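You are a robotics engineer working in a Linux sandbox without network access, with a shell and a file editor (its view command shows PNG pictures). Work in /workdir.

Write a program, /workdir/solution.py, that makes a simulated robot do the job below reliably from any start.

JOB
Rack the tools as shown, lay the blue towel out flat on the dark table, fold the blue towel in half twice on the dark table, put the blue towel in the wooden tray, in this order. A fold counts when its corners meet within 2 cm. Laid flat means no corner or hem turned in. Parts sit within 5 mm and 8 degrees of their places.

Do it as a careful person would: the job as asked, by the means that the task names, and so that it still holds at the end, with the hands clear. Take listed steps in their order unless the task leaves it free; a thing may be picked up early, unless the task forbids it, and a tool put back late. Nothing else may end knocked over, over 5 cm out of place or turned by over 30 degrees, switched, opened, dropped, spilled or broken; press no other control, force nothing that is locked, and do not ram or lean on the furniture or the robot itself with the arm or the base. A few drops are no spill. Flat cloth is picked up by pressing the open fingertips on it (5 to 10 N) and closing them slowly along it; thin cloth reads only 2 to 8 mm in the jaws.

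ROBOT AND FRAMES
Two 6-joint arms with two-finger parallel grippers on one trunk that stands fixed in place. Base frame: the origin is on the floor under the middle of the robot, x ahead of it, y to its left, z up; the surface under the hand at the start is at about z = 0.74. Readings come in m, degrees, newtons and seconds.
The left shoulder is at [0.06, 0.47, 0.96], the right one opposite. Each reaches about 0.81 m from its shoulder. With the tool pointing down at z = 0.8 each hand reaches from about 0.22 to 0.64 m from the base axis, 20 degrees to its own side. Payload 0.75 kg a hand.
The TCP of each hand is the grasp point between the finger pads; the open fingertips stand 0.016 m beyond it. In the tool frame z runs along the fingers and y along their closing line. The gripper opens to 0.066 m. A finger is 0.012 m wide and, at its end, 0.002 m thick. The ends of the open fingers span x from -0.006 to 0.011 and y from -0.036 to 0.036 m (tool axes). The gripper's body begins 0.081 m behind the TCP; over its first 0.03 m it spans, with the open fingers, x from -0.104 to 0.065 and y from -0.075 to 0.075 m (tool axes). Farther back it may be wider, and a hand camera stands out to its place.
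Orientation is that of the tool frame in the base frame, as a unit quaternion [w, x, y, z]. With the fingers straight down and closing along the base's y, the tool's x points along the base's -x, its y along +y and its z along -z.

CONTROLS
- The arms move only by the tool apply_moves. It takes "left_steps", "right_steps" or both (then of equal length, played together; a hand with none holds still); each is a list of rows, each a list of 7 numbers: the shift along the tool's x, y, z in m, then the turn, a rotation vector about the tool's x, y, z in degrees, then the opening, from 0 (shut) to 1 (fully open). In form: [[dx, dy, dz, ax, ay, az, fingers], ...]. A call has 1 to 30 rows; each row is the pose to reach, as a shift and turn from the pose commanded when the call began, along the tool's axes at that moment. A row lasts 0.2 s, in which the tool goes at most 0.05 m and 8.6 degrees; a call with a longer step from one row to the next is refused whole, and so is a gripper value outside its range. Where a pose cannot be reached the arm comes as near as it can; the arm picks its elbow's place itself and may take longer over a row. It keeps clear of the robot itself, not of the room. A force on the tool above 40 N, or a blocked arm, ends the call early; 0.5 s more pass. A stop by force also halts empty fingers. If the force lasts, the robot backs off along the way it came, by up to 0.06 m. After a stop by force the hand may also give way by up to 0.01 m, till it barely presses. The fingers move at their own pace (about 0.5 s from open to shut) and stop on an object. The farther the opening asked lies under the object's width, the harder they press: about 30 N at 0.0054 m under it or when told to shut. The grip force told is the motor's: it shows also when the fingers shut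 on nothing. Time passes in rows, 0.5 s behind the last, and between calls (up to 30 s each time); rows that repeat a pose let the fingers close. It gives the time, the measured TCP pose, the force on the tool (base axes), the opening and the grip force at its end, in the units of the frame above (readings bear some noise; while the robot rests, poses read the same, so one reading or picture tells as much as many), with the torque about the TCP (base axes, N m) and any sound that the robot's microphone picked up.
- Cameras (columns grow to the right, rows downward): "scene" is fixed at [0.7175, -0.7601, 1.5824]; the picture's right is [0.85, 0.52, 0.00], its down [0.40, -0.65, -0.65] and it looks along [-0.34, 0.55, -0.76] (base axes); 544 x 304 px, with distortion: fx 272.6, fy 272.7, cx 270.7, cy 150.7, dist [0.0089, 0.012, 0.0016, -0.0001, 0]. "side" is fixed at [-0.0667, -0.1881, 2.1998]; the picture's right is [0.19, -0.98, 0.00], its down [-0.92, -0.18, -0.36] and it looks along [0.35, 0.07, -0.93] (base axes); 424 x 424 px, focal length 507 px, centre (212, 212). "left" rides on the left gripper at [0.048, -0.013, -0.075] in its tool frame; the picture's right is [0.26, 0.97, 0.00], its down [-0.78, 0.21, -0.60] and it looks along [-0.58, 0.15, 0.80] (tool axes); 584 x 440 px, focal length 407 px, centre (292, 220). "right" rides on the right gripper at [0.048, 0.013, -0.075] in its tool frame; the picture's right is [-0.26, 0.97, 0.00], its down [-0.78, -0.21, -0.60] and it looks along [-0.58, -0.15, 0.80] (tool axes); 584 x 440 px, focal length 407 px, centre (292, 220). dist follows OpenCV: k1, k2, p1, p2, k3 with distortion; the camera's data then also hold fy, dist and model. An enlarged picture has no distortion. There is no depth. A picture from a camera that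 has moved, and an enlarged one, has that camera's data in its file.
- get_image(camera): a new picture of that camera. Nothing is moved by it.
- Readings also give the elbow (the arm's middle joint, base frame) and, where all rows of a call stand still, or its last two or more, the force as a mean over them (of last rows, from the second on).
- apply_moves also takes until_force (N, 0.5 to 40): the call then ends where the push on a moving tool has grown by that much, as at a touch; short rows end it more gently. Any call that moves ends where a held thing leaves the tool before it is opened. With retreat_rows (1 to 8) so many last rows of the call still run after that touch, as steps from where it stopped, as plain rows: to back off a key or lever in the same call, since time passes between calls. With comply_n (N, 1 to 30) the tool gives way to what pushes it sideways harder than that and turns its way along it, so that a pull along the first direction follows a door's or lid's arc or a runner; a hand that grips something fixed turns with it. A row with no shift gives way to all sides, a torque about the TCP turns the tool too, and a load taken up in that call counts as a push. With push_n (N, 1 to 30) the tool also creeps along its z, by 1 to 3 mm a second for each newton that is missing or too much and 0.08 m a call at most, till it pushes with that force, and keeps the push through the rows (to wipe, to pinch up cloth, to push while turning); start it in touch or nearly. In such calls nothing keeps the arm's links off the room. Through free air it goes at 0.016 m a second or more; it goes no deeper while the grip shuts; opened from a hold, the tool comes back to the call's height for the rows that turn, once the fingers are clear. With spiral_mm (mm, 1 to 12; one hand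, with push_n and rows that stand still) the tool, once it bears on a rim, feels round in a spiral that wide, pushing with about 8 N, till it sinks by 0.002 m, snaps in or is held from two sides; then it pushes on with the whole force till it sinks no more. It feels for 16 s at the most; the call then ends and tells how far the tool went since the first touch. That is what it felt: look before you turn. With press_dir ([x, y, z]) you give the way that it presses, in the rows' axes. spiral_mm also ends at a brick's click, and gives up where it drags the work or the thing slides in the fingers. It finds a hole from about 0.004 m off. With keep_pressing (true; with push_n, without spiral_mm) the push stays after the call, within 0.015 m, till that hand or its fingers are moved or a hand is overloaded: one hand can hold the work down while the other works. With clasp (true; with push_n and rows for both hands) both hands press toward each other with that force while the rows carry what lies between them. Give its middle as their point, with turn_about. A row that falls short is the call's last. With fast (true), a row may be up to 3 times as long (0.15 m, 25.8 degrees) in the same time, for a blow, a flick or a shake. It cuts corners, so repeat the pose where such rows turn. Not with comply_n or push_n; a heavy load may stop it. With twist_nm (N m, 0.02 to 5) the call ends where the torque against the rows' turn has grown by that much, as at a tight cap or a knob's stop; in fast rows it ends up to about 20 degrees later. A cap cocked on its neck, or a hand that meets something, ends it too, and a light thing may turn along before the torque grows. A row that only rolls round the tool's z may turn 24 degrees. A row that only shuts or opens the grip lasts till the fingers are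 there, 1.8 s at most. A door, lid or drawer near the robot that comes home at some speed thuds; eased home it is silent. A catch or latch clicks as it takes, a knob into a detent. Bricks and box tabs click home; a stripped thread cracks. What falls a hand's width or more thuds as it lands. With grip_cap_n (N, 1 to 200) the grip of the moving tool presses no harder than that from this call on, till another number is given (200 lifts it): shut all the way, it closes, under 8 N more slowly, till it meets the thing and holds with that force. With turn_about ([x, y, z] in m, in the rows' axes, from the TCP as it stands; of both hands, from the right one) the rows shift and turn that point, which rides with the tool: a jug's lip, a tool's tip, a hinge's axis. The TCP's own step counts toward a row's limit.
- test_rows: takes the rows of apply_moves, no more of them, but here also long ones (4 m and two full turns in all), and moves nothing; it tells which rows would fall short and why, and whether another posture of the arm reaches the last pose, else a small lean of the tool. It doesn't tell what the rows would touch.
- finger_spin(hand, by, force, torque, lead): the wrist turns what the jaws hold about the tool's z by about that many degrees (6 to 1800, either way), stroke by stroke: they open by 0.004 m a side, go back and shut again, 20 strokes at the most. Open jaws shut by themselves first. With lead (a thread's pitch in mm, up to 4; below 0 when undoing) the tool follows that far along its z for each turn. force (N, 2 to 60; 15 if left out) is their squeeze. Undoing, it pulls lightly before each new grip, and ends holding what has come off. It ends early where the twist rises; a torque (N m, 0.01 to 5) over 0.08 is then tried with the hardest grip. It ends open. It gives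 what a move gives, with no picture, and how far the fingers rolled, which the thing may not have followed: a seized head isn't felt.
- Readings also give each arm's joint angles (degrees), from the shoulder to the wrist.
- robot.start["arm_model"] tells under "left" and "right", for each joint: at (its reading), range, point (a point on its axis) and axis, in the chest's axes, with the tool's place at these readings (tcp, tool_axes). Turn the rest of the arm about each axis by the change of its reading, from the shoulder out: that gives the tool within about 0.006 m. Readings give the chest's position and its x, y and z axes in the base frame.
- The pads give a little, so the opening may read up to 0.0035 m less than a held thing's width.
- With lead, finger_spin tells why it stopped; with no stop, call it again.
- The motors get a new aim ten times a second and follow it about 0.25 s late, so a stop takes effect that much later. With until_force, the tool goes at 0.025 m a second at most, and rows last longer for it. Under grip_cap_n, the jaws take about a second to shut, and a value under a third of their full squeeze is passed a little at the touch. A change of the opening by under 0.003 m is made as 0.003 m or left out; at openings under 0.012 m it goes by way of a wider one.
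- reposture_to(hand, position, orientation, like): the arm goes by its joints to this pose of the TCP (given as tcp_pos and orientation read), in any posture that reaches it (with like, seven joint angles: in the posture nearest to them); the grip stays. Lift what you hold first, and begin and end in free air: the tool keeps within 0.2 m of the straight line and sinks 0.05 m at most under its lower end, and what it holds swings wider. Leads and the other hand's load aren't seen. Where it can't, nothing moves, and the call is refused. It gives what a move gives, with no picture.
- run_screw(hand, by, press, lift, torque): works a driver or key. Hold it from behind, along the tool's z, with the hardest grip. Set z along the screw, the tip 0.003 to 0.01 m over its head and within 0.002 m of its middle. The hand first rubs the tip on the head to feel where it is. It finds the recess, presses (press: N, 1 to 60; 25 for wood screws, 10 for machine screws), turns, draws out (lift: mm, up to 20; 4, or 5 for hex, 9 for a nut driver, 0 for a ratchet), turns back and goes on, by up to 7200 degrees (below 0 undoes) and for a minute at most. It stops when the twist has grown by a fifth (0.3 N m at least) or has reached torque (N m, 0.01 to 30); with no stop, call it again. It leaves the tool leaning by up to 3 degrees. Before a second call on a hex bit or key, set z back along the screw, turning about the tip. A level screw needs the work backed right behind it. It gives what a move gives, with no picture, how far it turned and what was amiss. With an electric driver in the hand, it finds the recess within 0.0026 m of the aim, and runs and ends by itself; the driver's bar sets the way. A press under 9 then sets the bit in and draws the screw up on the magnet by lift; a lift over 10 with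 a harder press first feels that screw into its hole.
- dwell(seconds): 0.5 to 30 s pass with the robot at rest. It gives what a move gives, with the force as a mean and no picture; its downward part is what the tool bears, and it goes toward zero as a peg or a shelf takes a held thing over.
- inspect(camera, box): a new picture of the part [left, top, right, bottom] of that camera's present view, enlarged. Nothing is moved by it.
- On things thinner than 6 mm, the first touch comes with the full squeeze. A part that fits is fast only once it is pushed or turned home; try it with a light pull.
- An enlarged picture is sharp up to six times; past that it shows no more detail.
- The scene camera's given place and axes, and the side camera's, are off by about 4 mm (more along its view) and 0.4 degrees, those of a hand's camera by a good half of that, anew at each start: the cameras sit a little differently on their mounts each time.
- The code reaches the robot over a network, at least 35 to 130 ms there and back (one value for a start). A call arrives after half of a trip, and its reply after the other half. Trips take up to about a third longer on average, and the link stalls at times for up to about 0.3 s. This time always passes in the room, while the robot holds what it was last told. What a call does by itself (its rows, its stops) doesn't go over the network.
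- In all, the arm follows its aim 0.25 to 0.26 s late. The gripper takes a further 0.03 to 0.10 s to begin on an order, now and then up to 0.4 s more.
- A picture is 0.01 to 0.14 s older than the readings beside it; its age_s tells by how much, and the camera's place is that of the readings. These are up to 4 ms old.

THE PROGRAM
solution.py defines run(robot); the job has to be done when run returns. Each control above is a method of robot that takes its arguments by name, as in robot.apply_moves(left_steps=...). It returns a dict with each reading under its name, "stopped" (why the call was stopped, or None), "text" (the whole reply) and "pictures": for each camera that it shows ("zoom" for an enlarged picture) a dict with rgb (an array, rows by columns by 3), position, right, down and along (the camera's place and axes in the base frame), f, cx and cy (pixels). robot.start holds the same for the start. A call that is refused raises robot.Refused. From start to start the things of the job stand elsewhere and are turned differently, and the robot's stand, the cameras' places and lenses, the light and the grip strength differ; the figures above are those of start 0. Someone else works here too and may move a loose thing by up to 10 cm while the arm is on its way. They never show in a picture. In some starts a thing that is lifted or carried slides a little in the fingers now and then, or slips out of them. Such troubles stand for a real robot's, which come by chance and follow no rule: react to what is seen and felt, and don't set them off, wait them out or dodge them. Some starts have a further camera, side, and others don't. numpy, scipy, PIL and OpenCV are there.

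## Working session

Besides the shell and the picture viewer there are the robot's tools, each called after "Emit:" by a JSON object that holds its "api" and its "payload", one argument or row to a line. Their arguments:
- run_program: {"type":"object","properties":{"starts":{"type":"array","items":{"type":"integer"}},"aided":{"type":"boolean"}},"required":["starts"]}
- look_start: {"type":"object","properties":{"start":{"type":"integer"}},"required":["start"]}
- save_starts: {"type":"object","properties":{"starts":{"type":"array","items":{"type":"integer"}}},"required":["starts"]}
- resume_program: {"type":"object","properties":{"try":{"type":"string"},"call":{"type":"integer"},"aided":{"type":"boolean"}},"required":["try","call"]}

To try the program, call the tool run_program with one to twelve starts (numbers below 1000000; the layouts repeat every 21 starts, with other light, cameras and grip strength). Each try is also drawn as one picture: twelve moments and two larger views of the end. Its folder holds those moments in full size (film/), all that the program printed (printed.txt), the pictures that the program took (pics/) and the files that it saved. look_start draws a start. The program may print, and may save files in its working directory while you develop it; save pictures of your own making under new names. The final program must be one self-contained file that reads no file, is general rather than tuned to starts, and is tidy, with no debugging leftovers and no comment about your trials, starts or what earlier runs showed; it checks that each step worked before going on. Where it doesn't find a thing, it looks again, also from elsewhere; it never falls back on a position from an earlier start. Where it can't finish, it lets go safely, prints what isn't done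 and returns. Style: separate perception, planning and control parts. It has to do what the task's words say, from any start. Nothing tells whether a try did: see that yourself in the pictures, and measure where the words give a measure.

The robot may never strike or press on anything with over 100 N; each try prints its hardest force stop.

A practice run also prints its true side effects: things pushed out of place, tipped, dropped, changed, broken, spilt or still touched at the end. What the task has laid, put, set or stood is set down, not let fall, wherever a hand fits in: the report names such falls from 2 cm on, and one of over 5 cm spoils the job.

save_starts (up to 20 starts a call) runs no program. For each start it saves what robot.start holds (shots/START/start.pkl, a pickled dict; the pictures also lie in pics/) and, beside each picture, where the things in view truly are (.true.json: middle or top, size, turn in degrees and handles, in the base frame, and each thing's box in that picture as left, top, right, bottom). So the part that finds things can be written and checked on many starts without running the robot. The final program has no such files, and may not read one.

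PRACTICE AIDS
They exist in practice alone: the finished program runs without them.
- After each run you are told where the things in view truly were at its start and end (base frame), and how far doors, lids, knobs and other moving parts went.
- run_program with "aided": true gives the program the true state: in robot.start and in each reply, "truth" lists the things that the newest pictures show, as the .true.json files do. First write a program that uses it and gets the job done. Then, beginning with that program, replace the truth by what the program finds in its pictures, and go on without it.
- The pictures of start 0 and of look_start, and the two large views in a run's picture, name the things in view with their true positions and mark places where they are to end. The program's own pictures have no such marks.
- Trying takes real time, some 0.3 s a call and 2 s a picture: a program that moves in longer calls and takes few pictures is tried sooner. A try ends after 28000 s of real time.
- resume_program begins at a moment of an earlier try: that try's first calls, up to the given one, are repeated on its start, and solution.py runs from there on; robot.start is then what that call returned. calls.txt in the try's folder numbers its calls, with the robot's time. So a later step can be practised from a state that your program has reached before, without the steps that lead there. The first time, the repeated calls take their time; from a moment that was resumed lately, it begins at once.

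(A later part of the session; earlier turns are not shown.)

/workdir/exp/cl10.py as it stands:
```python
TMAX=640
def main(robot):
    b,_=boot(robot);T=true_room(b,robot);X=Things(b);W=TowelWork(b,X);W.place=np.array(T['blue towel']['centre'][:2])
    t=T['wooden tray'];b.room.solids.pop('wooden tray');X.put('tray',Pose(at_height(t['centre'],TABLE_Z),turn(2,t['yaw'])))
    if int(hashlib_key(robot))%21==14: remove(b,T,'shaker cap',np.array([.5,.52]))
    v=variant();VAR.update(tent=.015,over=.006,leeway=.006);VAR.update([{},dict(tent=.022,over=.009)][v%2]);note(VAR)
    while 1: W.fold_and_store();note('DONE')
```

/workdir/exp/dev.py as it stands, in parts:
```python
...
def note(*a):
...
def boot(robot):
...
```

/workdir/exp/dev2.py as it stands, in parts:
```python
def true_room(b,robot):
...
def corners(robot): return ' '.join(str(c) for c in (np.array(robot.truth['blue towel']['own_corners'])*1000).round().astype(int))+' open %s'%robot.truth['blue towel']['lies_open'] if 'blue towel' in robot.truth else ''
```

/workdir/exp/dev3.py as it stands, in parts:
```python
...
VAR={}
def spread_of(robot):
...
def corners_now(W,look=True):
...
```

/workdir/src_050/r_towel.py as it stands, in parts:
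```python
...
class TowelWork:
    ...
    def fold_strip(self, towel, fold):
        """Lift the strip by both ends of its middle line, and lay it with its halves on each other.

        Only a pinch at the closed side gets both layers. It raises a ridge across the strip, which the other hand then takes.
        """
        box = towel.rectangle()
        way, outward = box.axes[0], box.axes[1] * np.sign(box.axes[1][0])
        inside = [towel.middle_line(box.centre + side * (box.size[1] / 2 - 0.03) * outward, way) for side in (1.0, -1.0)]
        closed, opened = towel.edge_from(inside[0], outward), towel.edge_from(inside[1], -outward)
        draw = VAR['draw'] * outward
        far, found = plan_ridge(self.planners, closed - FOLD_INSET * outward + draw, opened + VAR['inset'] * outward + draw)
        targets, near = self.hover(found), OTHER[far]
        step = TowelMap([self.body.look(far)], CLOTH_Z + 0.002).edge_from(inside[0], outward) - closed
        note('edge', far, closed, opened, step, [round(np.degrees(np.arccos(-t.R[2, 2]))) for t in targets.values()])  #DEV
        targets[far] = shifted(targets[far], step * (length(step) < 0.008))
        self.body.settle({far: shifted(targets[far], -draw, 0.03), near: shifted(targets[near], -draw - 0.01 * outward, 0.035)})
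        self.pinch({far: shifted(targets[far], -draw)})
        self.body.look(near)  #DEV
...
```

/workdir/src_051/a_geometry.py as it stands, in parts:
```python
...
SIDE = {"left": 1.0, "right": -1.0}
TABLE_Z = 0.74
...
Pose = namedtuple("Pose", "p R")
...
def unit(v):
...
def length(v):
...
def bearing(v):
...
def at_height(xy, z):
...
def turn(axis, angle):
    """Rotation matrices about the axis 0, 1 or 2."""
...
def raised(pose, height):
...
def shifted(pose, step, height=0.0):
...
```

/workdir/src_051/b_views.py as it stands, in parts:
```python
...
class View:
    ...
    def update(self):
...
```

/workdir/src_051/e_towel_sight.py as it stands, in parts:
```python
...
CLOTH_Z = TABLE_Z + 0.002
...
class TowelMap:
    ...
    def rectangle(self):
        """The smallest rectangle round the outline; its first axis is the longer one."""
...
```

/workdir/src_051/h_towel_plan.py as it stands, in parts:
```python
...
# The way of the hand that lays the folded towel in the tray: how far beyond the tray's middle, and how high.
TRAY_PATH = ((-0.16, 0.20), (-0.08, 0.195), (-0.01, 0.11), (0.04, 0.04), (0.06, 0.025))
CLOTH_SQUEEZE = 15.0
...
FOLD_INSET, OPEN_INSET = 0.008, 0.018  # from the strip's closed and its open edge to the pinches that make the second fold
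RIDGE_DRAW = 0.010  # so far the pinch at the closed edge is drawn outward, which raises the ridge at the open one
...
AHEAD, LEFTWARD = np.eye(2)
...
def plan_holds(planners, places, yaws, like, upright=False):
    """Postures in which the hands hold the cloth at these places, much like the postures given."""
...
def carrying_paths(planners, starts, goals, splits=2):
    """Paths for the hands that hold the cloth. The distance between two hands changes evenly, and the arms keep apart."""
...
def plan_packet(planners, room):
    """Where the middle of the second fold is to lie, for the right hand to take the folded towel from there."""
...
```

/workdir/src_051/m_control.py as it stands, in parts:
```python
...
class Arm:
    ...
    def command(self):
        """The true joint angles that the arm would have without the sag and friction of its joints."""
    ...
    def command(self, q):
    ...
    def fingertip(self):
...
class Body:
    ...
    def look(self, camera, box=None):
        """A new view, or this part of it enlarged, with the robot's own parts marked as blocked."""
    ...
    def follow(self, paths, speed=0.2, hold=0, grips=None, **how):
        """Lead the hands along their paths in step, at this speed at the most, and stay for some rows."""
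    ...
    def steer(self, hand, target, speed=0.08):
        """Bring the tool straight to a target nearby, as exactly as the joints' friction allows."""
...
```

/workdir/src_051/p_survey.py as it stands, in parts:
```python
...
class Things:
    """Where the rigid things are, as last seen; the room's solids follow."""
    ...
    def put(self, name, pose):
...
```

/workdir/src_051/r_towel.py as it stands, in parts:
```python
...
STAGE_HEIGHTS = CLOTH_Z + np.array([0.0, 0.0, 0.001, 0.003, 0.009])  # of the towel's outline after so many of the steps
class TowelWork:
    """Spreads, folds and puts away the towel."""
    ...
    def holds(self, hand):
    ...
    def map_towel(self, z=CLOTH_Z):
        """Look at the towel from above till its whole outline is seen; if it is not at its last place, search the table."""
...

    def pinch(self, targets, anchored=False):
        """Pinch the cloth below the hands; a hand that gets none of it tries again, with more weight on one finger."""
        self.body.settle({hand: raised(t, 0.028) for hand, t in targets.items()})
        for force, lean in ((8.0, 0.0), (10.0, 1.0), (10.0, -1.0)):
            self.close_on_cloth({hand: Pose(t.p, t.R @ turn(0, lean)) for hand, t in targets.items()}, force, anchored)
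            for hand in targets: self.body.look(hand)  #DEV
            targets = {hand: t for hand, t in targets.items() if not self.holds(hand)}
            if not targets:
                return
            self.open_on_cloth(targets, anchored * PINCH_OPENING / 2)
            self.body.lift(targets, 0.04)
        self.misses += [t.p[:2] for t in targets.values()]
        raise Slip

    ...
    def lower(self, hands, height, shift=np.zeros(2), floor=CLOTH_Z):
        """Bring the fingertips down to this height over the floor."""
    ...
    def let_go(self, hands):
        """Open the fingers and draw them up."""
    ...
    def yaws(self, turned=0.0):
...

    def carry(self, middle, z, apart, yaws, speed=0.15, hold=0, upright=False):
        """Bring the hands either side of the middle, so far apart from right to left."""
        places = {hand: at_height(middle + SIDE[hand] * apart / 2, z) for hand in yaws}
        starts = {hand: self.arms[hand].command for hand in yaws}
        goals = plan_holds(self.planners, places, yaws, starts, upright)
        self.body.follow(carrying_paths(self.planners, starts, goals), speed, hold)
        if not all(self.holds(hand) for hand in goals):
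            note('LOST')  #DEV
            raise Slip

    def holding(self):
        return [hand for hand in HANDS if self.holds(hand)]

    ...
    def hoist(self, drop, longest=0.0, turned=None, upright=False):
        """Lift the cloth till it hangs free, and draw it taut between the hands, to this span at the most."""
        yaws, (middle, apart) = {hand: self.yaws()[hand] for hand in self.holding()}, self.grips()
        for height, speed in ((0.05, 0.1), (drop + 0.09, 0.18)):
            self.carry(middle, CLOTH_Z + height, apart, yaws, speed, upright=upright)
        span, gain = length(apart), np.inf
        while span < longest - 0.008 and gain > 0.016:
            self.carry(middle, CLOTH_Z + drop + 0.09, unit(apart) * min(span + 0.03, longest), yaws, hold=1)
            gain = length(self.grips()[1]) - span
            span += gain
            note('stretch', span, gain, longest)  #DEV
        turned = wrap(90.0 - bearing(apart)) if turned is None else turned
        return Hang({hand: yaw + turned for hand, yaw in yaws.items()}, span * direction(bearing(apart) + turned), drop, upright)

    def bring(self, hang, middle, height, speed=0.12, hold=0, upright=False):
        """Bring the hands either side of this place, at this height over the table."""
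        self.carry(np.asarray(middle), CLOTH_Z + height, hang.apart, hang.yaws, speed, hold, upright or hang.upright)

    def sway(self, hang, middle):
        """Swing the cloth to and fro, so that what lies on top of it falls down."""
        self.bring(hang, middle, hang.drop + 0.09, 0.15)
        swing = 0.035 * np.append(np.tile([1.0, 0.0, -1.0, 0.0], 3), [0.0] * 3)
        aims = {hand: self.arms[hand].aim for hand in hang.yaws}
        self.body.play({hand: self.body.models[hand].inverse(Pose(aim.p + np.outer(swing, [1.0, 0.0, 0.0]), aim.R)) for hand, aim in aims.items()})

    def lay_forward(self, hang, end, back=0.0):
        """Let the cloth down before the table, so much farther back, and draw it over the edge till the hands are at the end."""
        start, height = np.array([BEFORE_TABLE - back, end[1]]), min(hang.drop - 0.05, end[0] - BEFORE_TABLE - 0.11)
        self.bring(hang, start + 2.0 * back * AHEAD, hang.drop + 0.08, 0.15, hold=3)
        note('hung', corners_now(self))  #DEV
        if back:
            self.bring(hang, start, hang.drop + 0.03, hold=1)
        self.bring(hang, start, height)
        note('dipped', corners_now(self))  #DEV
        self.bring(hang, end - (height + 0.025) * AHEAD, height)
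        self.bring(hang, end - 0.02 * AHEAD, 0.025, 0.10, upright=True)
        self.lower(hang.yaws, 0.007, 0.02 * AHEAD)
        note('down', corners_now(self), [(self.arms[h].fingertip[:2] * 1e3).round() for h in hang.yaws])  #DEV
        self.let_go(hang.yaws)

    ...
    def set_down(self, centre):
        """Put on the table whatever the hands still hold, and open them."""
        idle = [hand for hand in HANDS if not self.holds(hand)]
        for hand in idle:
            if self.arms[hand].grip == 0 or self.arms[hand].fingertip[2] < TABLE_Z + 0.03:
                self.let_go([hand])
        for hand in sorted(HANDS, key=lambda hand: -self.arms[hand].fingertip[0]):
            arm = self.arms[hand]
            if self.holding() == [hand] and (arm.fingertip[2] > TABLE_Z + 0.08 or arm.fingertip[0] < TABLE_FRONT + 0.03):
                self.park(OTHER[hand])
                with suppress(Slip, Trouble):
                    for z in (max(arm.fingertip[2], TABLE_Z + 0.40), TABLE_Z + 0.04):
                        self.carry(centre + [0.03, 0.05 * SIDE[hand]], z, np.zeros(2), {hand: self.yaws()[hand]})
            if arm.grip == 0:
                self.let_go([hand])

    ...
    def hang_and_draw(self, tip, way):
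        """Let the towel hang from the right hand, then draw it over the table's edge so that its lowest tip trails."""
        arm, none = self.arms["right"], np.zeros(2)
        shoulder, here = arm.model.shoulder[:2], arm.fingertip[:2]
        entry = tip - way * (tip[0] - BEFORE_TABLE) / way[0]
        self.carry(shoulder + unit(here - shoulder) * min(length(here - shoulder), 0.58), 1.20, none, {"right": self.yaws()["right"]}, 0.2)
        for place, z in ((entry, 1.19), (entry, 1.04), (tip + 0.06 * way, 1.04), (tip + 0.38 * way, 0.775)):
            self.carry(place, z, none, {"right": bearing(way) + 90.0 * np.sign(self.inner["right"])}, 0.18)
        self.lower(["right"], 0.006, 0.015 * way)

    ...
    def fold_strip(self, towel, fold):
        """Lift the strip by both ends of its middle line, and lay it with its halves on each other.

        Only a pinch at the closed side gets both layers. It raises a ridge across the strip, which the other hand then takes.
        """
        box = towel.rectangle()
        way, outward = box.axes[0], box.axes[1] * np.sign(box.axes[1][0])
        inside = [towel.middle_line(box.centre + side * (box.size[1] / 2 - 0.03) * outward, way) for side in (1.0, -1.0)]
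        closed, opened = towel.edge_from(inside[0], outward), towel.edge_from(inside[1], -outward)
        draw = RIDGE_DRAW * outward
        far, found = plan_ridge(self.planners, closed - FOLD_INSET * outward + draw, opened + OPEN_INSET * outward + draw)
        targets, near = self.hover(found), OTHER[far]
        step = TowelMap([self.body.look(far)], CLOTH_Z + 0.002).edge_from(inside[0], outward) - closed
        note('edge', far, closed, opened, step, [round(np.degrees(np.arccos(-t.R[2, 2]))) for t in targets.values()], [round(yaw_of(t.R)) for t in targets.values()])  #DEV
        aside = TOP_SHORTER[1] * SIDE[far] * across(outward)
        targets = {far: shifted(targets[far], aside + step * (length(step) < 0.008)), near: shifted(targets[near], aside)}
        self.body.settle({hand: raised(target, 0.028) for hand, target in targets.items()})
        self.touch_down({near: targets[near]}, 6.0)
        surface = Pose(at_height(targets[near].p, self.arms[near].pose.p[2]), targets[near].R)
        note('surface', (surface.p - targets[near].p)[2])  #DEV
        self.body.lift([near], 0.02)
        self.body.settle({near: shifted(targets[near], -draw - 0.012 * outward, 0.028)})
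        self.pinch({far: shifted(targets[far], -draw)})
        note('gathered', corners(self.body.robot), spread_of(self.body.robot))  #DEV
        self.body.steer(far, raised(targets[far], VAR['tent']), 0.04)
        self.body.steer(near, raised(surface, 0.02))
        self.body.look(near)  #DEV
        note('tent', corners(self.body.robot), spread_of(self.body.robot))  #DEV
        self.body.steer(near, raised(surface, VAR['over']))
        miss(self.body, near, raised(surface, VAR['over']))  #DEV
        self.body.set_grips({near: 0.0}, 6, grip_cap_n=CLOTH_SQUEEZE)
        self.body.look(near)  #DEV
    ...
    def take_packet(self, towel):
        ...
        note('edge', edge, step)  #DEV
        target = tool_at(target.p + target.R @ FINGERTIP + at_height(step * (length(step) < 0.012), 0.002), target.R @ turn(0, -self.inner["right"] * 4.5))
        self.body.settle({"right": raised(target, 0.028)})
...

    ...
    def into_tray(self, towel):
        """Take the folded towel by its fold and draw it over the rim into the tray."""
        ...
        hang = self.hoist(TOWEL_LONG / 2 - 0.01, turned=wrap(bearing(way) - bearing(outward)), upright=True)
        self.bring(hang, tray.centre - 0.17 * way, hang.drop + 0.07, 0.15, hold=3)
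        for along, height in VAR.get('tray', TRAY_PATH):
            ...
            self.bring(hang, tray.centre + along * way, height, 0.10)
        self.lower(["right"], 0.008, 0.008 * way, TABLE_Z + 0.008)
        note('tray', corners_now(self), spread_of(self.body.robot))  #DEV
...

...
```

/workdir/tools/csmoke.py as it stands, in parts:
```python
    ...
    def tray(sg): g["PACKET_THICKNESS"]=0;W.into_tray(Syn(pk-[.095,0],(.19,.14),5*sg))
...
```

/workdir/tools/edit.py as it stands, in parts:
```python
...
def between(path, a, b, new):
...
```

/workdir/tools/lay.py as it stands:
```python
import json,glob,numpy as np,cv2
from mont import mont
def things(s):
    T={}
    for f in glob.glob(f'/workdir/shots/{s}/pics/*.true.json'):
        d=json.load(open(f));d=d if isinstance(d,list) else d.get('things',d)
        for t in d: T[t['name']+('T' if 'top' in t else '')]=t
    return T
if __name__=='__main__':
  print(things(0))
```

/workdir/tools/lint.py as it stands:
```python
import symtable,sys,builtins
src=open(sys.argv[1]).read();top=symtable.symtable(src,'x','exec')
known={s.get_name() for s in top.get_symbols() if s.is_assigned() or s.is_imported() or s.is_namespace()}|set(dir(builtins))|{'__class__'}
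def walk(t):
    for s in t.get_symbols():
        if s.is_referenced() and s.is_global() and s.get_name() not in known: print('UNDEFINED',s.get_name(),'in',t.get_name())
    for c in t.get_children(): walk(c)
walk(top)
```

View /workdir/view/a.png

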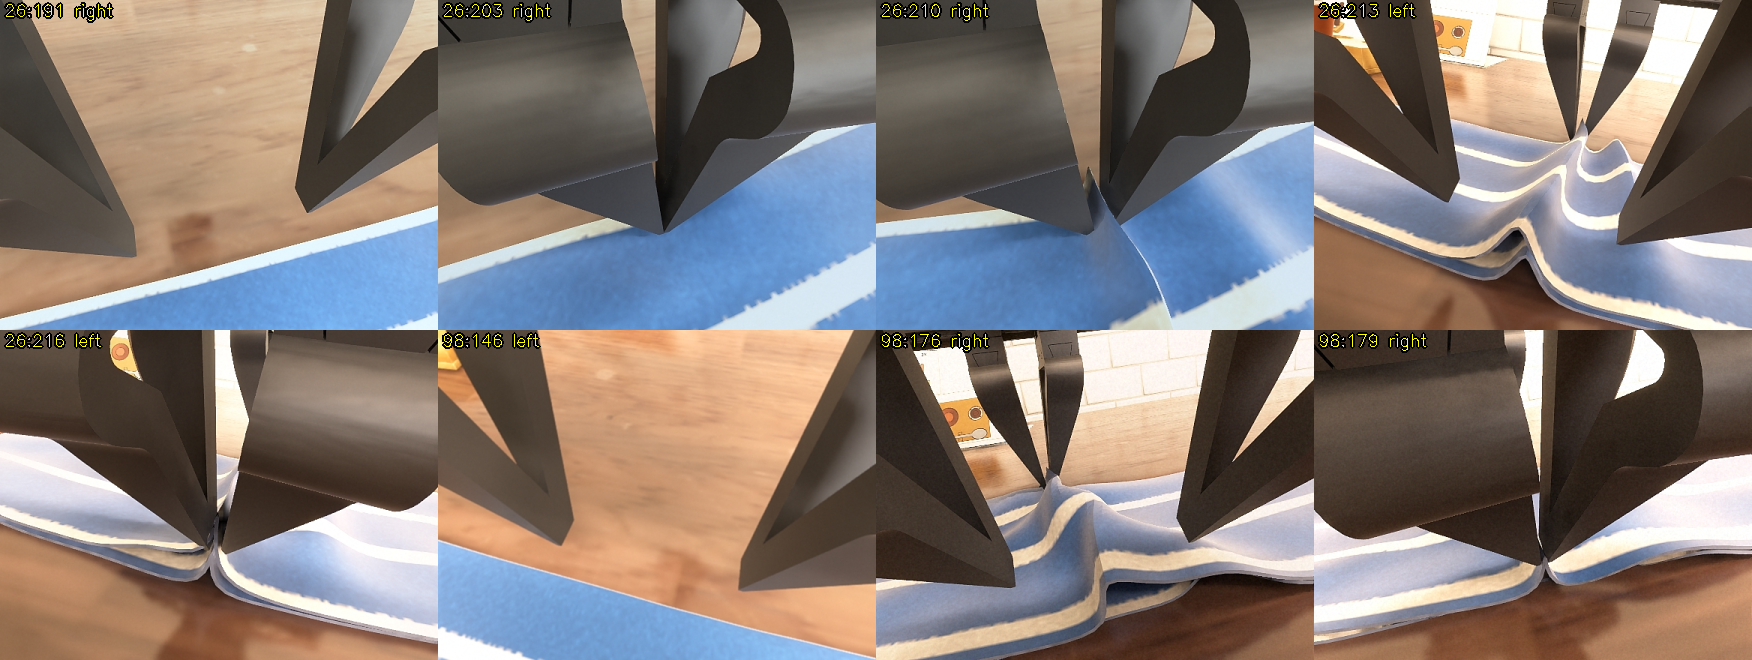

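```bash
cd /workdir; cat exp/dev.py | head -90; cat tools/build.sh; ls exp | tr '\n' ' '; grep -n "STAGE\|MAP" runs/051_start98/o.txt | cut -c1-120 | head
```

```text
import pickle, time, os, sys, traceback
np.set_printoptions(precision=4,suppress=True,linewidth=200)
class Spy:
    def __init__(s,robot):
        s.r=robot;s.start=robot.start;s.Refused=robot.Refused;s.truth={};s.body=None
        if robot.start.get('t',1)>0:
            z=pickle.load(open('/workdir/cal/start%s.pkl'%hashlib_key(robot),'rb')) if os.path.exists('/workdir/cal/start%s.pkl'%hashlib_key(robot)) else pickle.load(open('/workdir/shots/%s/start.pkl'%hashlib_key(robot),'rb'))
            s.start={**z,**robot.start,'pictures':z['pictures'],'arm_model':z['arm_model']}
        elif int(hashlib_key(robot))>39: pickle.dump(dict(robot.start),open('/workdir/cal/start%s.pkl'%hashlib_key(robot),'wb'))
        s.f=open('log.stream','wb');s.n=0;s.t=robot.start.get('t',0);s.rec('start',{},s.start,0)
    def rec(s,name,k,r,w):
        d=dict(r);d['pictures']={c:{a:(cv2.imencode('.png',v)[1] if a=='rgb' else v) for a,v in p.items()} for c,p in r.get('pictures',{}).items()};d['wall']=w
        if s.body: d['errors']={h:m.errors.copy() for h,m in s.body.models.items()}
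        for t in r.get('truth') or []: s.truth[t['name']+('T' if 'top' in t else '')]=t
        s.t=r.get('t',s.t)
        pickle.dump((name,k,d),s.f);s.f.flush()
    def __getattr__(s,name):
        def f(**k):
            if s.t>globals().get('TMAX',1e9): raise SystemExit('time cap')
            t=time.time();r=getattr(s.r,name)(**k);s.n+=1;s.rec(name,k,r,time.time()-t)
            ex={a:b for a,b in r.items() if not a.startswith(('left_','right_','chest','truth','text','pictures','taken','stops so','stopped in')) and 'joints allow' not in a and a!='t' and b}
            if ex: note('   !',ex)
            return r
        return f
_F=None;SPY=None
def note(*a):
    global _F
    if _F is None: _F=open('o.txt','w')
    print(f'[{SPY.n} {SPY.t:.0f}s]' if SPY else '',*a,file=_F,flush=True)
def show(b,h,tag=''):
    a=b.arms[h];note(tag,h,'pos',(a.pose.p*1e3).round(1),'lag',((a.pose.p-a.aim.p)*1e3).round(1),'F',a.force.round(1),'w',a.width,b.reply[h+'_finger_force'])
def run(robot):
    global SPY
    SPY=Spy(robot);t=time.time();c=time.process_time()
    try: main(SPY)
    except SystemExit as e: note(e)
    except BaseException: note(traceback.format_exc());print(traceback.format_exc()[-200:])
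    print('wall %.0f cpu %.0f'%(time.time()-t,time.process_time()-c))
def boot(robot):
    b=Body(robot);robot.body=b;cv2.setNumThreads(1)
    f='/workdir/cal/%s.pkl'%hashlib_key(robot)
    if robot.start['t']>0:
        for h,e in pickle.load(open(f,'rb')).items(): b.models[h].errors=e
        for h in HANDS:
            b.arms[h].command_known=False
            if b.arms[h].width<.015: b.arms[h].grip=0
        return b,None
    if os.path.exists(f) and not globals().get('SURVEY_ALWAYS'):
        for h,e in pickle.load(open(f,'rb')).items(): b.models[h].errors=e
        return b,None
    views,m=survey(b);note('matches',m,*[b.models[h].errors.round(3) for h in HANDS])
    pickle.dump({h:b.models[h].errors for h in HANDS},open(f,'wb'))
    return b,views
def hashlib_key(robot): return os.path.basename(os.getcwd()).split('start')[1].split('_')[0]
#!/bin/bash
cd /workdir; (echo 'import os;os.environ["OMP_NUM_THREADS"]=os.environ["OPENBLAS_NUM_THREADS"]="1"'; cat src/*.py exp/dev.py exp/dev2.py exp/dev3.py "$@") > solution.py; python3 -m py_compile solution.py
python3 tools/lint.py solution.py; echo -n 0 > exp/counter
base.py calib.py cl1.py cl10.py cl2.py cl3.py cl4.py cl5.py cl6.py cl7.py cl8.py cl9.py counter ctl.py dev.py dev2.py dev3.py e1.py e2.py e3.py f2.py f3.py f4.py f5.py f6.py f7.py g1.py j1.py p1.py r1.py r2.py t1.py 3:[12 24s] MAP 2 share 0.220 misfit 0.0535 un 17.32 [0.2235 0.1534] [np.float64(3.2), np.float64(1.4), np.float64(2.0), 
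4:[12 24s] STAGE 0 0 [0.2235 0.1534] D01 101 D23 155 D03 138 D12 119 max 227
13:[61 112s] MAP 4 share 0.597 misfit 0.1457 un 9.40 [0.3784 0.2693] [np.float64(0.3), np.float64(2.2), np.float64(1.1),
23:[111 188s] MAP 3 share 0.976 misfit 0.0132 un 0.85 [0.3781 0.2819] [np.float64(0.2), np.float64(1.4), np.float64(0.5)
33:[142 231s] MAP 3 share 0.498 misfit 0.0157 un 11.15 [0.378 0.153] [np.float64(0.4), np.float64(0.3), np.float64(0.4),
34:[142 231s] STAGE 2 2 [0.378 0.153] D01 7 D23 12 D03 370 D12 373 max 375
50:[200 320s] MAP 3 share 0.303 misfit 0.0591 un 15.49 [0.2396 0.1883] [np.float64(3.5), np.float64(2.6), np.float64(2.3
51:[200 320s] STAGE 3 0 [0.2396 0.1883] D01 97 D23 125 D03 62 D12 57 max 150
68:[285 478s] MAP 3 share 0.521 misfit 0.0847 un 10.64 [0.3664 0.2297] [np.float64(0.2), np.float64(0.9), np.float64(1.6
77:[332 548s] MAP 4 share 0.532 misfit 0.0729 un 10.40 [0.3424 0.2359] [np.float64(1.4), np.float64(2.1), np.float64(0.4
```

```bash
cd /workdir; grep -n -A6 "^def at_height\|^def raised\|^def shifted\|^def tool_at\|^def attitude\|^def tipped" src/a_geometry.py; sed -n 246,258p src/r_towel.py; cat src/g_planning.py | sed -n 60,174p
```

```text
81:def at_height(xy, z):
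82-    xy = np.asarray(xy, float)[..., :2]
83-    return np.concatenate([xy, np.broadcast_to(z, xy.shape[:-1])[..., None]], -1)
84-
85-
86-def box_distance(places, half):
87-    """Distance from a rectangle round the origin with these half sizes; negative inside."""
--
121:def attitude(yaw, tilt=0.0, lean=0.0):
122-    """Tool axes: the camera looks along yaw; the fingers are tilted that way and leant to its left."""
123-    return turn(2, yaw) @ turn(0, lean) @ turn(1, -np.asarray(tilt)) @ FINGERS_DOWN
124-
125-
126:def tipped(yaw, toward, angle):
127-    """Tool axes: first fingers down at this yaw, then tipped by the angle so that they point toward a bearing."""
128-    return turn(2, toward) @ turn(1, -np.asarray(angle)) @ turn(2, yaw - toward) @ FINGERS_DOWN
129-
130-
131-def yaw_of(R):
132-    """The yaw that the tool would have if it were tipped back to fingers down."""
--
136:def tool_at(place, R, point=FINGERTIP):
137-    """The tool pose with these axes that brings a point of the tool to the place."""
138-    return Pose(place - R @ point, R)
139-
140-
141-def options(*ranges):
142-    """All combinations of the values, as one array for each range."""
--
146:def raised(pose, height):
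147-    return Pose(pose.p + height * UP, pose.R)
148-
149-
150:def shifted(pose, step, height=0.0):
151-    return Pose(pose.p + at_height(step, height), pose.R)
152-
153-
154-def within(outer, inner):
155-    """A pose given in the frame of another, in the base frame."""
156-    return Pose(outer.p + outer.R @ inner.p, nearest_rotation(outer.R @ inner.R))

    def lay_backward(self, hang, centre):
        """Draw the cloth down toward the robot till the held hem hangs over the table's edge, and drag it back by its far corners.

        One hand at a time changes over, so that the towel cannot slide off.
        """
        start, free = plan_run(self.planners, self.room, centre[1]), hang.drop + 0.018
        end = TABLE_FRONT - (0.015 if start > 0.515 else 0.035)
        self.bring(hang, (start, centre[1]), free + 0.035, 0.15, hold=3)
        note('hung', start, corners_now(self))  #DEV
        for x, height in ((start - 0.005, free + 0.012), (start - 0.075, free - 0.012), (start - 0.13, free - 0.05), (end + 0.02, 0.035), (end, 0.02)):
            self.bring(hang, (x, centre[1]), height)
        note('edge', corners_now(self), [(self.arms[h].fingertip * 1e3).round() for h in hang.yaws])  #DEV
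        self.arm, self.model, self.other_arm, self.room = arm, arm.model, other_arm, room
        self.load = np.zeros((0, 4))

    def clearance(self, q, opening=None, ignore=(), touch_table=False, other=None, sag=0.0, loaded=True):
        """The least gap between the arm, with its load, and anything else, if it passes over the things lower by the sag.

        The other arm counts at its present posture, at the one given, or with other=False not at all.
        """
        centres, radii = self.model.balls(q, self.arm.grip if opening is None else opening)
        above_table = centres[..., 2] - radii - TABLE_Z
        gaps = np.minimum(self.room.distance(centres - sag * UP, ignore) - radii, 1.0)
        first = self.FINGERS if touch_table else 0
        gaps = np.minimum(gaps.min(-1), above_table[..., first:].min(-1))
        if loaded and len(self.load):
            tool = self.model.forward(q)
            load = tool.p[..., None, :] + self.load[:, :3] @ np.swapaxes(tool.R, -1, -2)
            gaps = np.minimum(gaps, (self.room.distance(load - sag * UP, ignore) - self.load[:, 3]).min(-1))
        if other is not False:
            gaps = np.minimum(gaps, self.gap_to_other(q, self.other_arm.joints if other is None else other))
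        return gaps

    def gap_to_other(self, q, other):
        centres, radii = self.model.balls(q, self.arm.grip)
        theirs, their_radii = self.other_arm.model.balls(other, self.other_arm.grip)
        squares = (centres ** 2).sum(-1)[..., None] + (theirs ** 2).sum(-1)[..., None, :] - 2.0 * centres @ np.swapaxes(theirs, -1, -2)
        return (np.sqrt(np.abs(squares)) - radii[:, None] - their_radii).min((-1, -2)) - 0.012

    def usable(self, poses):
        """Postures for the poses, and their ease; a nearly straight wrist counts as uneasy."""
        q = self.model.inverse(poses)
        return q, np.minimum(self.model.ease(q), np.abs(q[..., 4]) - 10.0)

    def ranked(self, poses, cost, gap=0.03, most=1, **how):
        """The cheapest of the poses that the arm reaches with room to spare."""
        q, ease = self.usable(poses)
        cost = cost + 0.1 * np.maximum(12.0 - ease, 0.0)
        order, free = np.array([i for i in np.argsort(cost) if ease[i] > 0 and cost[i] < np.inf], int), []
        for part in np.array_split(order, len(order) // 60 + 1):
            if len(free) < most:
                free += list(part[self.clearance(q[part], **how) >= gap])
        return [Choice(i, q[i], cost[i]) for i in free[:most]]

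    def choose(self, poses, cost, gap=0.03, **how):
        return next(iter(self.ranked(poses, cost, gap, **how)), None)

    def is_smooth(self, path):
        ease = self.model.ease(path)
        return ease.min() > min(ease[0], 0.0) - 3.0 and np.abs(np.diff(path, axis=0)).max() < 20.0

    def route(self, goal, gap=0.03, **how):
        """A path to the goal posture: straight if that is free, else over the things or round by the shoulder."""
        start = self.arm.command
        a, b = self.model.forward(start).p, self.model.forward(goal).p
        t = np.linspace(0.0, 1.0, 2 * PATH_POINTS)
        ends = np.minimum(self.clearance(np.array([start, goal]), sag=SAG, **how), gap) - 0.004
        best = None
        for height, inward in ((0.0, 0.0), (0.95, 0.0), (1.02, 0.0), (1.10, 0.0), (1.02, 0.1), (1.10, 0.15), (1.2, 0.1)):
            up_a, up_b = (at_height(p, max(p[2], height)) for p in (a, b))
            middle = (up_a + up_b) / 2
            corners = np.array([a, up_a, middle + inward * at_height(unit((self.model.shoulder - middle)[:2]), 0.0), up_b, b])
            along = np.append(0.0, np.cumsum(length(np.diff(corners, axis=0)) + 1e-5))
            points = np.stack([np.interp(t * along[-1], along, c) for c in corners.T], -1)
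            turning = np.clip((t * along[-1] - 0.6 * along[1]) / (0.4 * along[3] + 0.6 * (along[4] - along[1])), 0.0, 1.0)
            path = self.model.glide(start, goal, points, turning)
            if not self.is_smooth(path):
                path = np.linspace(start, goal, len(t))
            needed = np.minimum(gap - 0.004, np.minimum(ends[0] + 0.25 * length(points - a), ends[1] + 0.25 * length(points - b)))
            spare = (self.clearance(path, sag=SAG, **how) - needed).min()
            if spare >= 0:
                return path
            if best is None or spare > best[0]:
                best = spare, path
        if best is None or best[0] < -0.6 * gap:
            raise Trouble("the %s arm finds no free way" % self.arm.hand)
        return best[1]

    def sight_gap(self, target, sights, ignore):
        """By how much the lines from the target in these directions miss the things and the other arm."""
        points = target + np.arange(0.035, 0.25, 0.02)[:, None, None] * sights
        centres, radii = self.other_arm.model.balls(self.other_arm.joints, self.other_arm.width)
        return np.minimum(self.room.distance(points, ignore), (length(points[..., None, :] - centres) - radii).min(-1)).min(0)

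    def viewpoint(self, target, distance, pitch=15.0, yaw=None, avoid=(), subject=None, other=None):
        """A posture that shows the target about so; None if out of reach.

        Sights near those to avoid cost more, and if the things to be seen are named, so do sights that others block.
        """
        heading = self.model.heading(target)
        yaws, pitches, distances = options(heading + np.arange(-120, 121, 15), np.arange(-5, 71, 5), np.array([0.85, 1.0, 1.2, 1.5, 1.9]) * distance)
        poses = self.model.looking_at(target, yaws, pitches, distances)
        cost = np.abs(pitches - pitch) / 12 + np.abs(distances / distance - 1.0) * 3 + np.abs(wrap(yaws - (heading if yaw is None else yaw))) / 90
        sights = unit(poses.p + poses.R @ self.model.mount.p - target)
        for place in avoid:
            cost += 6.0 * np.maximum(1.0 - length(sights - unit(place - target)) / 0.45, 0.0)
        if subject is not None:
            cost += (np.maximum(0.025 - self.sight_gap(target, sights, subject), 0.0) / 0.008) ** 2
        found = self.choose(poses, cost, gap=0.04, opening=MAX_OPENING, other=other)
        return None if found is None else found[1]


def choose_together(planners, choices, gap=0.012):
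    """One of its choices for each hand: the cheapest that keep the arms apart. None if there are none."""
    if not all(choices.values()):
        return None
    if len(choices) == 1:
        return {hand: ranking[0] for hand, ranking in choices.items()}
    pairs = sorted(product(choices["left"], choices["right"]), key=lambda pair: pair[0].cost + pair[1].cost)
    for first in range(0, len(pairs), 100):
        part = pairs[first:first + 100]
        apart = planners["left"].gap_to_other(*(np.array([choice.posture for choice in side]) for side in zip(*part))) >= gap
        if apart.any():
            return dict(zip(HANDS, part[np.argmax(apart)]))
    return None
```

```bash
cd /workdir; tools/e.sh <<'EOF'
p='src/r_towel.py'
between(p,'    def carry(self, middle','    def holding(self):','''    def carry(self, yaws, apart, stations, speed=0.15, hold=0, upright=False):
        """Lead the hands, so far apart from right to left, through these places of their middle and heights without a stop."""
        paths = {hand: self.arms[hand].command[None] for hand in yaws}
        for middle, height in stations:
            starts = {hand: path[-1] for hand, path in paths.items()}
            places = {hand: at_height(np.add(middle, SIDE[hand] * apart / 2), CLOTH_Z + height) for hand in yaws}
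            leg = carrying_paths(self.planners, starts, plan_holds(self.planners, places, yaws, starts, upright))
            paths = {hand: np.concatenate([path, leg[hand][1:]]) for hand, path in paths.items()}
        self.body.follow(paths, speed, hold)
        if not all(self.holds(hand) for hand in yaws):
            note('LOST')  #DEV
            raise Slip

''')
sub(p,"self.carry(middle, CLOTH_Z + height, apart, yaws, speed, upright=upright)","self.carry(yaws, apart, [(middle, height)], speed, upright=upright)")
sub(p,"self.carry(middle, CLOTH_Z + drop + 0.09, unit(apart) * min(span + 0.03, longest), yaws, hold=1)","self.carry(yaws, unit(apart) * min(span + 0.03, longest), [(middle, drop + 0.09)], hold=1)")
between(p,'    def bring(self, hang','    def sway(self','''    def bring(self, hang, *stations, speed=0.12, hold=0, upright=False):
        self.carry(hang.yaws, hang.apart, stations, speed, hold, upright or hang.upright)

''')
sub(p,"self.bring(hang, middle, hang.drop + 0.09, 0.15)","self.bring(hang, (middle, hang.drop + 0.09), speed=0.15)")
between(p,"        self.bring(hang, start + 2.0 * back","        self.lower(hang.yaws, 0.007",'''        self.bring(hang, (start + 2.0 * back * AHEAD, hang.drop + 0.08), speed=0.15, hold=3)
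        note('hung', corners_now(self))  #DEV
        if back:
            self.bring(hang, (start, hang.drop + 0.03), hold=1)
        self.bring(hang, (start, height), (end - (height + 0.025) * AHEAD, height))
        self.bring(hang, (end - 0.02 * AHEAD, 0.025), speed=0.10, upright=True)
''')
between(p,"        self.bring(hang, (start, centre[1]), free + 0.035","        note('edge', corners_now(self), [(self.arms[h].fingertip * 1e3)",'''        self.bring(hang, ((start, centre[1]), free + 0.03), speed=0.15, hold=4)
        note('hung', start, corners_now(self))  #DEV
        run = ((start - 0.03, free + 0.008), (start - 0.11, free - 0.028), (start - 0.16, free - 0.065), (end + 0.02, 0.035), (end, 0.02))
        self.bring(hang, *[((x, centre[1]), height) for x, height in run])
''')
between(p,"                    for z in (max(arm.fingertip[2], TABLE_Z + 0.40)","            if arm.grip == 0:\n                self.let_go([hand])",'''                    for height in (max(arm.fingertip[2] - CLOTH_Z, 0.40), 0.04):
                        self.carry({hand: self.yaws()[hand]}, np.zeros(2), [(centre + [0.03, 0.05 * SIDE[hand]], height)])
''')
between(p,"        self.carry(shoulder + unit(here","        self.lower([\"right\"], 0.006",'''        self.carry({"right": self.yaws()["right"]}, none, [(shoulder + unit(here - shoulder) * min(length(here - shoulder), 0.58), 0.458)], 0.2)
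        for station in ((entry, 0.448), (entry, 0.298), (tip + 0.06 * way, 0.298), (tip + 0.38 * way, 0.033)):
            self.carry({"right": bearing(way) + 90.0 * np.sign(self.inner["right"])}, none, [station], 0.18)
''')
between(p,"        self.bring(hang, tray.centre - 0.17 * way","        self.lower([\"right\"], 0.008",'''        stations = [(tray.centre + along * way, height) for along, height in VAR.get('tray', TRAY_PATH)]
        self.bring(hang, stations[0], speed=0.15, hold=4)
        note('tray', corners_now(self), spread_of(self.body.robot))  #DEV
        self.bring(hang, *stations[1:], speed=0.10)
''')
# far pinch force and ridge
sub(p,"def pinch(self, targets, anchored=False):","def pinch(self, targets, anchored=False, firmness=1.0):")
sub(p,"for hand, t in targets.items()}, force, anchored)\n            for hand in targets: self.body.look","for hand, t in targets.items()}, firmness * force, anchored)\n            for hand in targets: self.body.look")
sub(p,"draw = RIDGE_DRAW * outward","draw = VAR['draw'] * outward")
sub(p,"closed - FOLD_INSET * outward + draw","closed - VAR['inset'] * outward + draw")
sub(p,"self.pinch({far: shifted(targets[far], -draw)})","self.pinch({far: shifted(targets[far], -draw)}, firmness=VAR['firm'])")
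between(p,"        self.body.steer(far, raised(targets[far], VAR['tent']), 0.04)","        self.body.steer(near, raised(surface, 0.02))",'''        for k in np.arange(VAR.get('steps', 0)):  #DEV
            self.body.steer(far, shifted(targets[far], draw * (k / VAR['steps'] - 1), VAR['tent']), 0.04)  #DEV
            self.body.look(near);note('drawn', k, self.arms[far].width, corners(self.body.robot), spread_of(self.body.robot))  #DEV
        self.body.steer(far, raised(targets[far], VAR['tent']), 0.04)
''')
sub(p,"target.R @ turn(0, -self.inner[\"right\"] * 4.5))","target.R @ turn(0, -self.inner[\"right\"] * VAR.get('lean', 4.5)))")
sub('src/h_towel_plan.py',"((-0.16, 0.20), (-0.08, 0.195), (-0.01, 0.11), (0.04, 0.04), (0.06, 0.025))","((-0.25, 0.21), (-0.20, 0.165), (-0.12, 0.09), (-0.05, 0.05), (0.075, 0.028))")
EOF
grep -n "self.carry\|self.bring" src/*.py exp/cl10.py | cut -c1-150
cat > exp/f8.py <<'EOF'
TMAX=520
def main(robot):
    b,_=boot(robot);T=true_room(b,robot);X=Things(b);W=TowelWork(b,X);W.place=np.array(T['blue towel']['centre'][:2])
    t=T['wooden tray'];b.room.solids.pop('wooden tray');X.put('tray',Pose(at_height(t['centre'],TABLE_Z),turn(2,t['yaw'])))
    VAR.update(tent=.022,over=.009,draw=.04,inset=.011,firm=1.6,steps=4,lean=9.)
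    towel=W.map_towel(STAGE_HEIGHTS[2])
    W.fold_strip(towel,plan_packet(b.planners,b.room));towel=W.map_towel(STAGE_HEIGHTS[3]);note('PACKET',towel.rectangle().size,spread_of(robot))
    W.into_tray(towel);towel=W.map_towel(STAGE_HEIGHTS[4]);note('TRAY',towel.rectangle().size,spread_of(robot))
EOF
sed -n 1,40p tools/csmoke.py; cat exp/dev2.py | grep -n -A22 "def true_room"; grep -n -A14 "def true_room" exp/dev.py
```

```text
src/r_towel.py:193:            self.carry(yaws, apart, [(middle, height)], speed, upright=upright)
src/r_towel.py:196:            self.carry(yaws, unit(apart) * min(span + 0.03, longest), [(middle, drop + 0.09)], hold=1)
src/r_towel.py:204:        self.carry(hang.yaws, hang.apart, stations, speed, hold, upright or hang.upright)
src/r_towel.py:208:        self.bring(hang, (middle, hang.drop + 0.09), speed=0.15)
src/r_towel.py:216:        self.bring(hang, (start + 2.0 * back * AHEAD, hang.drop + 0.08), speed=0.15, hold=3)
src/r_towel.py:219:            self.bring(hang, (start, hang.drop + 0.03), hold=1)
src/r_towel.py:220:        self.bring(hang, (start, height), (end - (height + 0.025) * AHEAD, height))
src/r_towel.py:221:        self.bring(hang, (end - 0.02 * AHEAD, 0.025), speed=0.10, upright=True)
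src/r_towel.py:254:        self.bring(hang, ((start, centre[1]), free + 0.03), speed=0.15, hold=4)
src/r_towel.py:257:        self.bring(hang, *[((x, centre[1]), height) for x, height in run])
src/r_towel.py:283:                        self.carry({hand: self.yaws()[hand]}, np.zeros(2), [(centre + [0.03, 0.05 * SIDE[hand]], height)])
src/r_towel.py:305:        self.carry({"right": self.yaws()["right"]}, none, [(shoulder + unit(here - shoulder) * min(length(here - shoulder), 0.58), 
src/r_towel.py:307:            self.carry({"right": bearing(way) + 90.0 * np.sign(self.inner["right"])}, none, [station], 0.18)
src/r_towel.py:486:        self.bring(hang, stations[0], speed=0.15, hold=4)
src/r_towel.py:488:        self.bring(hang, *stations[1:], speed=0.10)
import sys,os,time,traceback
from fake import Fake
from lay import things
import numpy as np
src=open('/workdir/solution.py').read()
for n in map(int,sys.argv[1:]) if len(sys.argv)>1 else range(21):
    d=f'/tmp/smoke_start{n}';os.makedirs(d,exist_ok=True);os.chdir(d)
    g={'__name__':'sol'};exec(compile(src,'solution.py','exec'),g);globals().update({k:v for k,v in g.items() if k not in ('__name__','sys','os','src','n')})
    g['VAR'].update(along=.025,inset=.018,tent=.015,span=0.,over=.006,tray=((-.16,.20),(-.08,.195),(-.01,.11),(.04,.04),(.06,.025)));g['TowelMap0']=g['TowelMap'];g["told"]=g["corners"]=g['spread_of']=g['corners_now']=lambda *r:'';g['way_to_stripe']=lambda *a:None
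    class Syn(TowelMap):
        def __init__(s,c,size,ang):
            s.chart=chart=Chart((0.20,-0.90),(1.0,0.55),0.0015);P=chart.places();s.ax=turn(2,ang)[:2,:2].T;L=(P-c)@s.ax.T;s.views=[]
            s.mask=(np.abs(L)<np.array(size)/2).all(-1)&(P[...,0]>.258);s.seen=np.ones(chart.shape,bool);s.whiteness=((L[...,1]%.044)<.01)*1.*s.mask
            s.area=s.mask.sum()*chart.step**2;s.found=True;s.outline=chart.place(max(cv2.findContours(s.mask.astype(np.uint8),cv2.RETR_EXTERNAL,cv2.CHAIN_APPROX_NONE)[0],key=len)[:,0,::-1]);s.centre=P[s.mask].mean(0)
        def stripes_near(s,p): return s.ax[0]
    class Blind:
        def __init__(s,*a): pass
        found=True;outline=np.array([[.47,0]])
        def edge_from(s,p,w): return p+.03*w
        def outer_corner(s,w): return np.array([.47,c[1]+w[1]*.185])
    g['TowelMap']=Blind
    F=Fake(n);b=Body(F);T=things(n%21);T.update(things(n%21+21) if n%21<19 else {});X=Things(b);b.room.wall_y=T['dark tableT']['top'][1]+.74
    for k in ('stand','tray','leaflet'):
        t=T.get(NAMES[k])
        if t and 'yaw' in t: X.put(k,Pose(at_height(t['centre'],TABLE_Z),turn(2,t['yaw'])))
    for k in PARTS: X.put(k,seat_of(k,X.poses))
    if 'spoon rest' in T: t=T['spoon rest'];b.room.solids['spoon rest']=[Solid(t['centre'],TABLE_Z+REST_TOP,(.05,.016),t['yaw'])]
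    GAP=[1];play0=b.play
    def play(rows,*a,**k):
        gp=b.planners['left'].gap_to_other(*[rows.get(h,b.arms[h].command[None]) for h in HANDS]).min();GAP[0]=min(GAP[0],gp)
        if gp<.008 and os.environ.get("V"): print(round(gp,3),[x.name for x in traceback.extract_stack()][-6:-1])
        return play0(rows,*a,**k)
    b.play=play
    W=TowelWork(b,X);X.sight_again=lambda n:True;c=plan_spot(b.planners,b.room);pk=plan_packet(b.planners,b.room);e=np.array([.445,c[1]]);out=[n,c.round(3),'crowd %.2f'%b.room.crowding(c[None],np.array([.1325,.1825]),.02)[0],pk.round(2)];S=(.365,.265)
    def far():
        m=Syn(c,S,90);H=[h for h in m.hems_from_corners() if h.ends[0].place[0]>c[0]];m.hems_from_corners=lambda:H;m.hems_on_outline=lambda:[];return W.lay_by_hem(m,c)
    def wing(sg):
        m=Syn(c,S,90);a=np.array([.31,c[1]-sg*.07]);e=np.array([.52,c[1]+sg*.2]);w=unit(e-a);i=across(w)*-sg
        m.hems_from_corners=lambda:[Hem([Corner(a,unit(w+i),w,.5),Corner(e,unit(i-w),-w,2.)],length(e-a))];m.hems_on_outline=lambda:[];return W.lay_by_hem(m,c)
    def dbl():
1:def true_room(b,robot):
2-    import sys;sys.path.insert(0,'/workdir/tools');from lay import things
3-    T=things(int(hashlib_key(robot))%21);T.update(things(int(hashlib_key(robot))%21+21) if int(hashlib_key(robot))%21<19 else {})
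4-    for n,t in T.items():
5-        if 'size' in t and 'centre' in t:
6-            s=t['size'];b.room.solids[n]=[Solid(t['centre'],t['foot_top_z'][1],(0,0),0,s[0]/2) if s[0]==s[1] else Solid(t['centre'],t['foot_top_z'][1],(s[0]/2,s[1]/2),t['yaw'])]
7-    t=T['wooden tray'];b.room.solids['wooden tray']=solids_of(SHAPES['tray'],Pose(at_height(t['centre'],TABLE_Z),turn(2,t['yaw'])))
8-    return T
9-def corners(robot): return ' '.join(str(c) for c in (np.array(robot.truth['blue towel']['own_corners'])*1000).round().astype(int))+' open %s'%robot.truth['blue towel']['lies_open'] if 'blue towel' in robot.truth else ''
```

```bash
cd /workdir; sed -i "s/g\['VAR'\].update(along=.025,inset=.018,tent=.015,span=0.,over=.006,tray=((-.16,.20),(-.08,.195),(-.01,.11),(.04,.04),(.06,.025)))/g['VAR'].update(inset=.011,tent=.022,over=.009,draw=.04,firm=1.6,lean=9.)/" tools/csmoke.py; tools/build.sh exp/f8.py; cd tools; time python csmoke.py 14 5 4 18 2>&1 | cut -c1-330 | head -20
```

```text
14 [0.405 0.105] crowd 0.00 [0.48 0.  ] cover 1.000 map 5 gap 74 dbl 66 gap 98 w+ 58 gap 60 w- 56 gap 133 near 55 gap 75 far 54 gap 111 pull 16 gap 126 f1 29 gap 68 f2 55 gap 9 t+ 32 gap 196 t- 29 gap 192 []
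5 [ 0.415 -0.03 ] crowd 0.00 [ 0.48 -0.08] cover 1.000 map 5 gap 47 dbl 66 gap 107 w+ 60 gap 75 w- 57 gap 58 near 55 gap 76 far 54 gap 93 pull 15 gap 125 f1 28 gap 68 f2 55 gap 14 t+ 31 gap 271 t- 29 gap 284 []
4 [0.415 0.06 ] crowd 0.00 [ 0.48 -0.03] cover 1.000 map 5 gap 48 dbl 66 gap 108 w+ 59 gap 55 w- 56 gap 106 near 55 gap 76 far 55 gap 94 pull 16 gap 125 f1 28 gap 68 f2 55 gap 10 t+ 32 gap 218 t- 29 gap 217 []
18 [ 0.415 -0.01 ] crowd 0.00 [ 0.48 -0.08] cover 0.999 map 5 gap 45 dbl 66 gap 130 w+ 60 gap 86 w- 57 gap 43 near 55 gap 77 far 54 gap 80 pull 15 gap 126 f1 28 gap 70 f2 Slip()@['<lambda>', 'fold_strip', 'hover'] t+ 28 gap 271 t- 29 gap 284 []
real	0m23.284s
user	0m22.421s
sys	0m0.295s
```

Emit:
{"api": "resume_program", "payload": {
  "try": "051_start98",
  "call": 142,
  "aided": true
}}

```text
start 98: the program ran to its end; ended at 385 s after 103 calls; force stops 0; side effects: none; picture: runs/052_start98/film.png
truly, at the start (base frame, m): tool stand middle [0.61, 0.401, 0.766], turned 94.0 degrees; small shaker middle [0.394, 0.551, 0.789], turned 128.0 degrees; copper jigger middle [0.361, 0.415, 0.776], turned -30.0 degrees; walnut muddler middle [0.629, 0.554, 0.816], turned -174.0 degrees; short bar spoon middle [0.285, 0.377, 0.757], turned -90.0 degrees; strainer top middle [0.457, 0.412, 0.764], turned -64.0 degrees; shaker cap middle [0.456, 0.268, 0.751], turned 134.0 degrees; blue towel middle [0.626, -0.236, 0.76], its own corners [[0.63, -0.317, 0.744], [0.729, -0.297, 0.741], [0.647, -0.232, 0.798], [0.505, -0.258, 0.741]], 23% lying open; dark table top [0.63, 0.1, 0.74], turned -90.0 degrees; wooden tray top [0.372, -0.237, 0.746], turned -88.0 degrees; wooden tray middle [0.372, -0.237, 0.755], turned -88.0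 degrees; spoon rest middle [0.285, 0.382, 0.748], turned -90.0 degrees
truly, at the end (base frame, m): tool stand middle [0.61, 0.401, 0.766], turned 94.0 degrees; small shaker middle [0.394, 0.551, 0.789], turned 128.0 degrees; copper jigger middle [0.361, 0.415, 0.776], turned -30.0 degrees; walnut muddler middle [0.629, 0.554, 0.816], turned -174.0 degrees; short bar spoon middle [0.285, 0.377, 0.757], turned -90.0 degrees; strainer top middle [0.457, 0.412, 0.764], turned -64.0 degrees; shaker cap middle [0.505, 0.522, 0.751], turned 135.0 degrees; blue towel middle [0.379, -0.209, 0.758], its own corners [[0.314, -0.155, 0.749], [0.367, -0.089, 0.754], [0.486, -0.104, 0.744], [0.315, -0.152, 0.747]], 33% lying open; dark table top [0.63, 0.1, 0.74], turned -90.0 degrees; wooden tray top [0.372, -0.237, 0.746], turned -88.0 degrees; wooden tray middle [0.372, -0.237, 0.755], turned -88.0 degrees
wall 535 cpu 4
```

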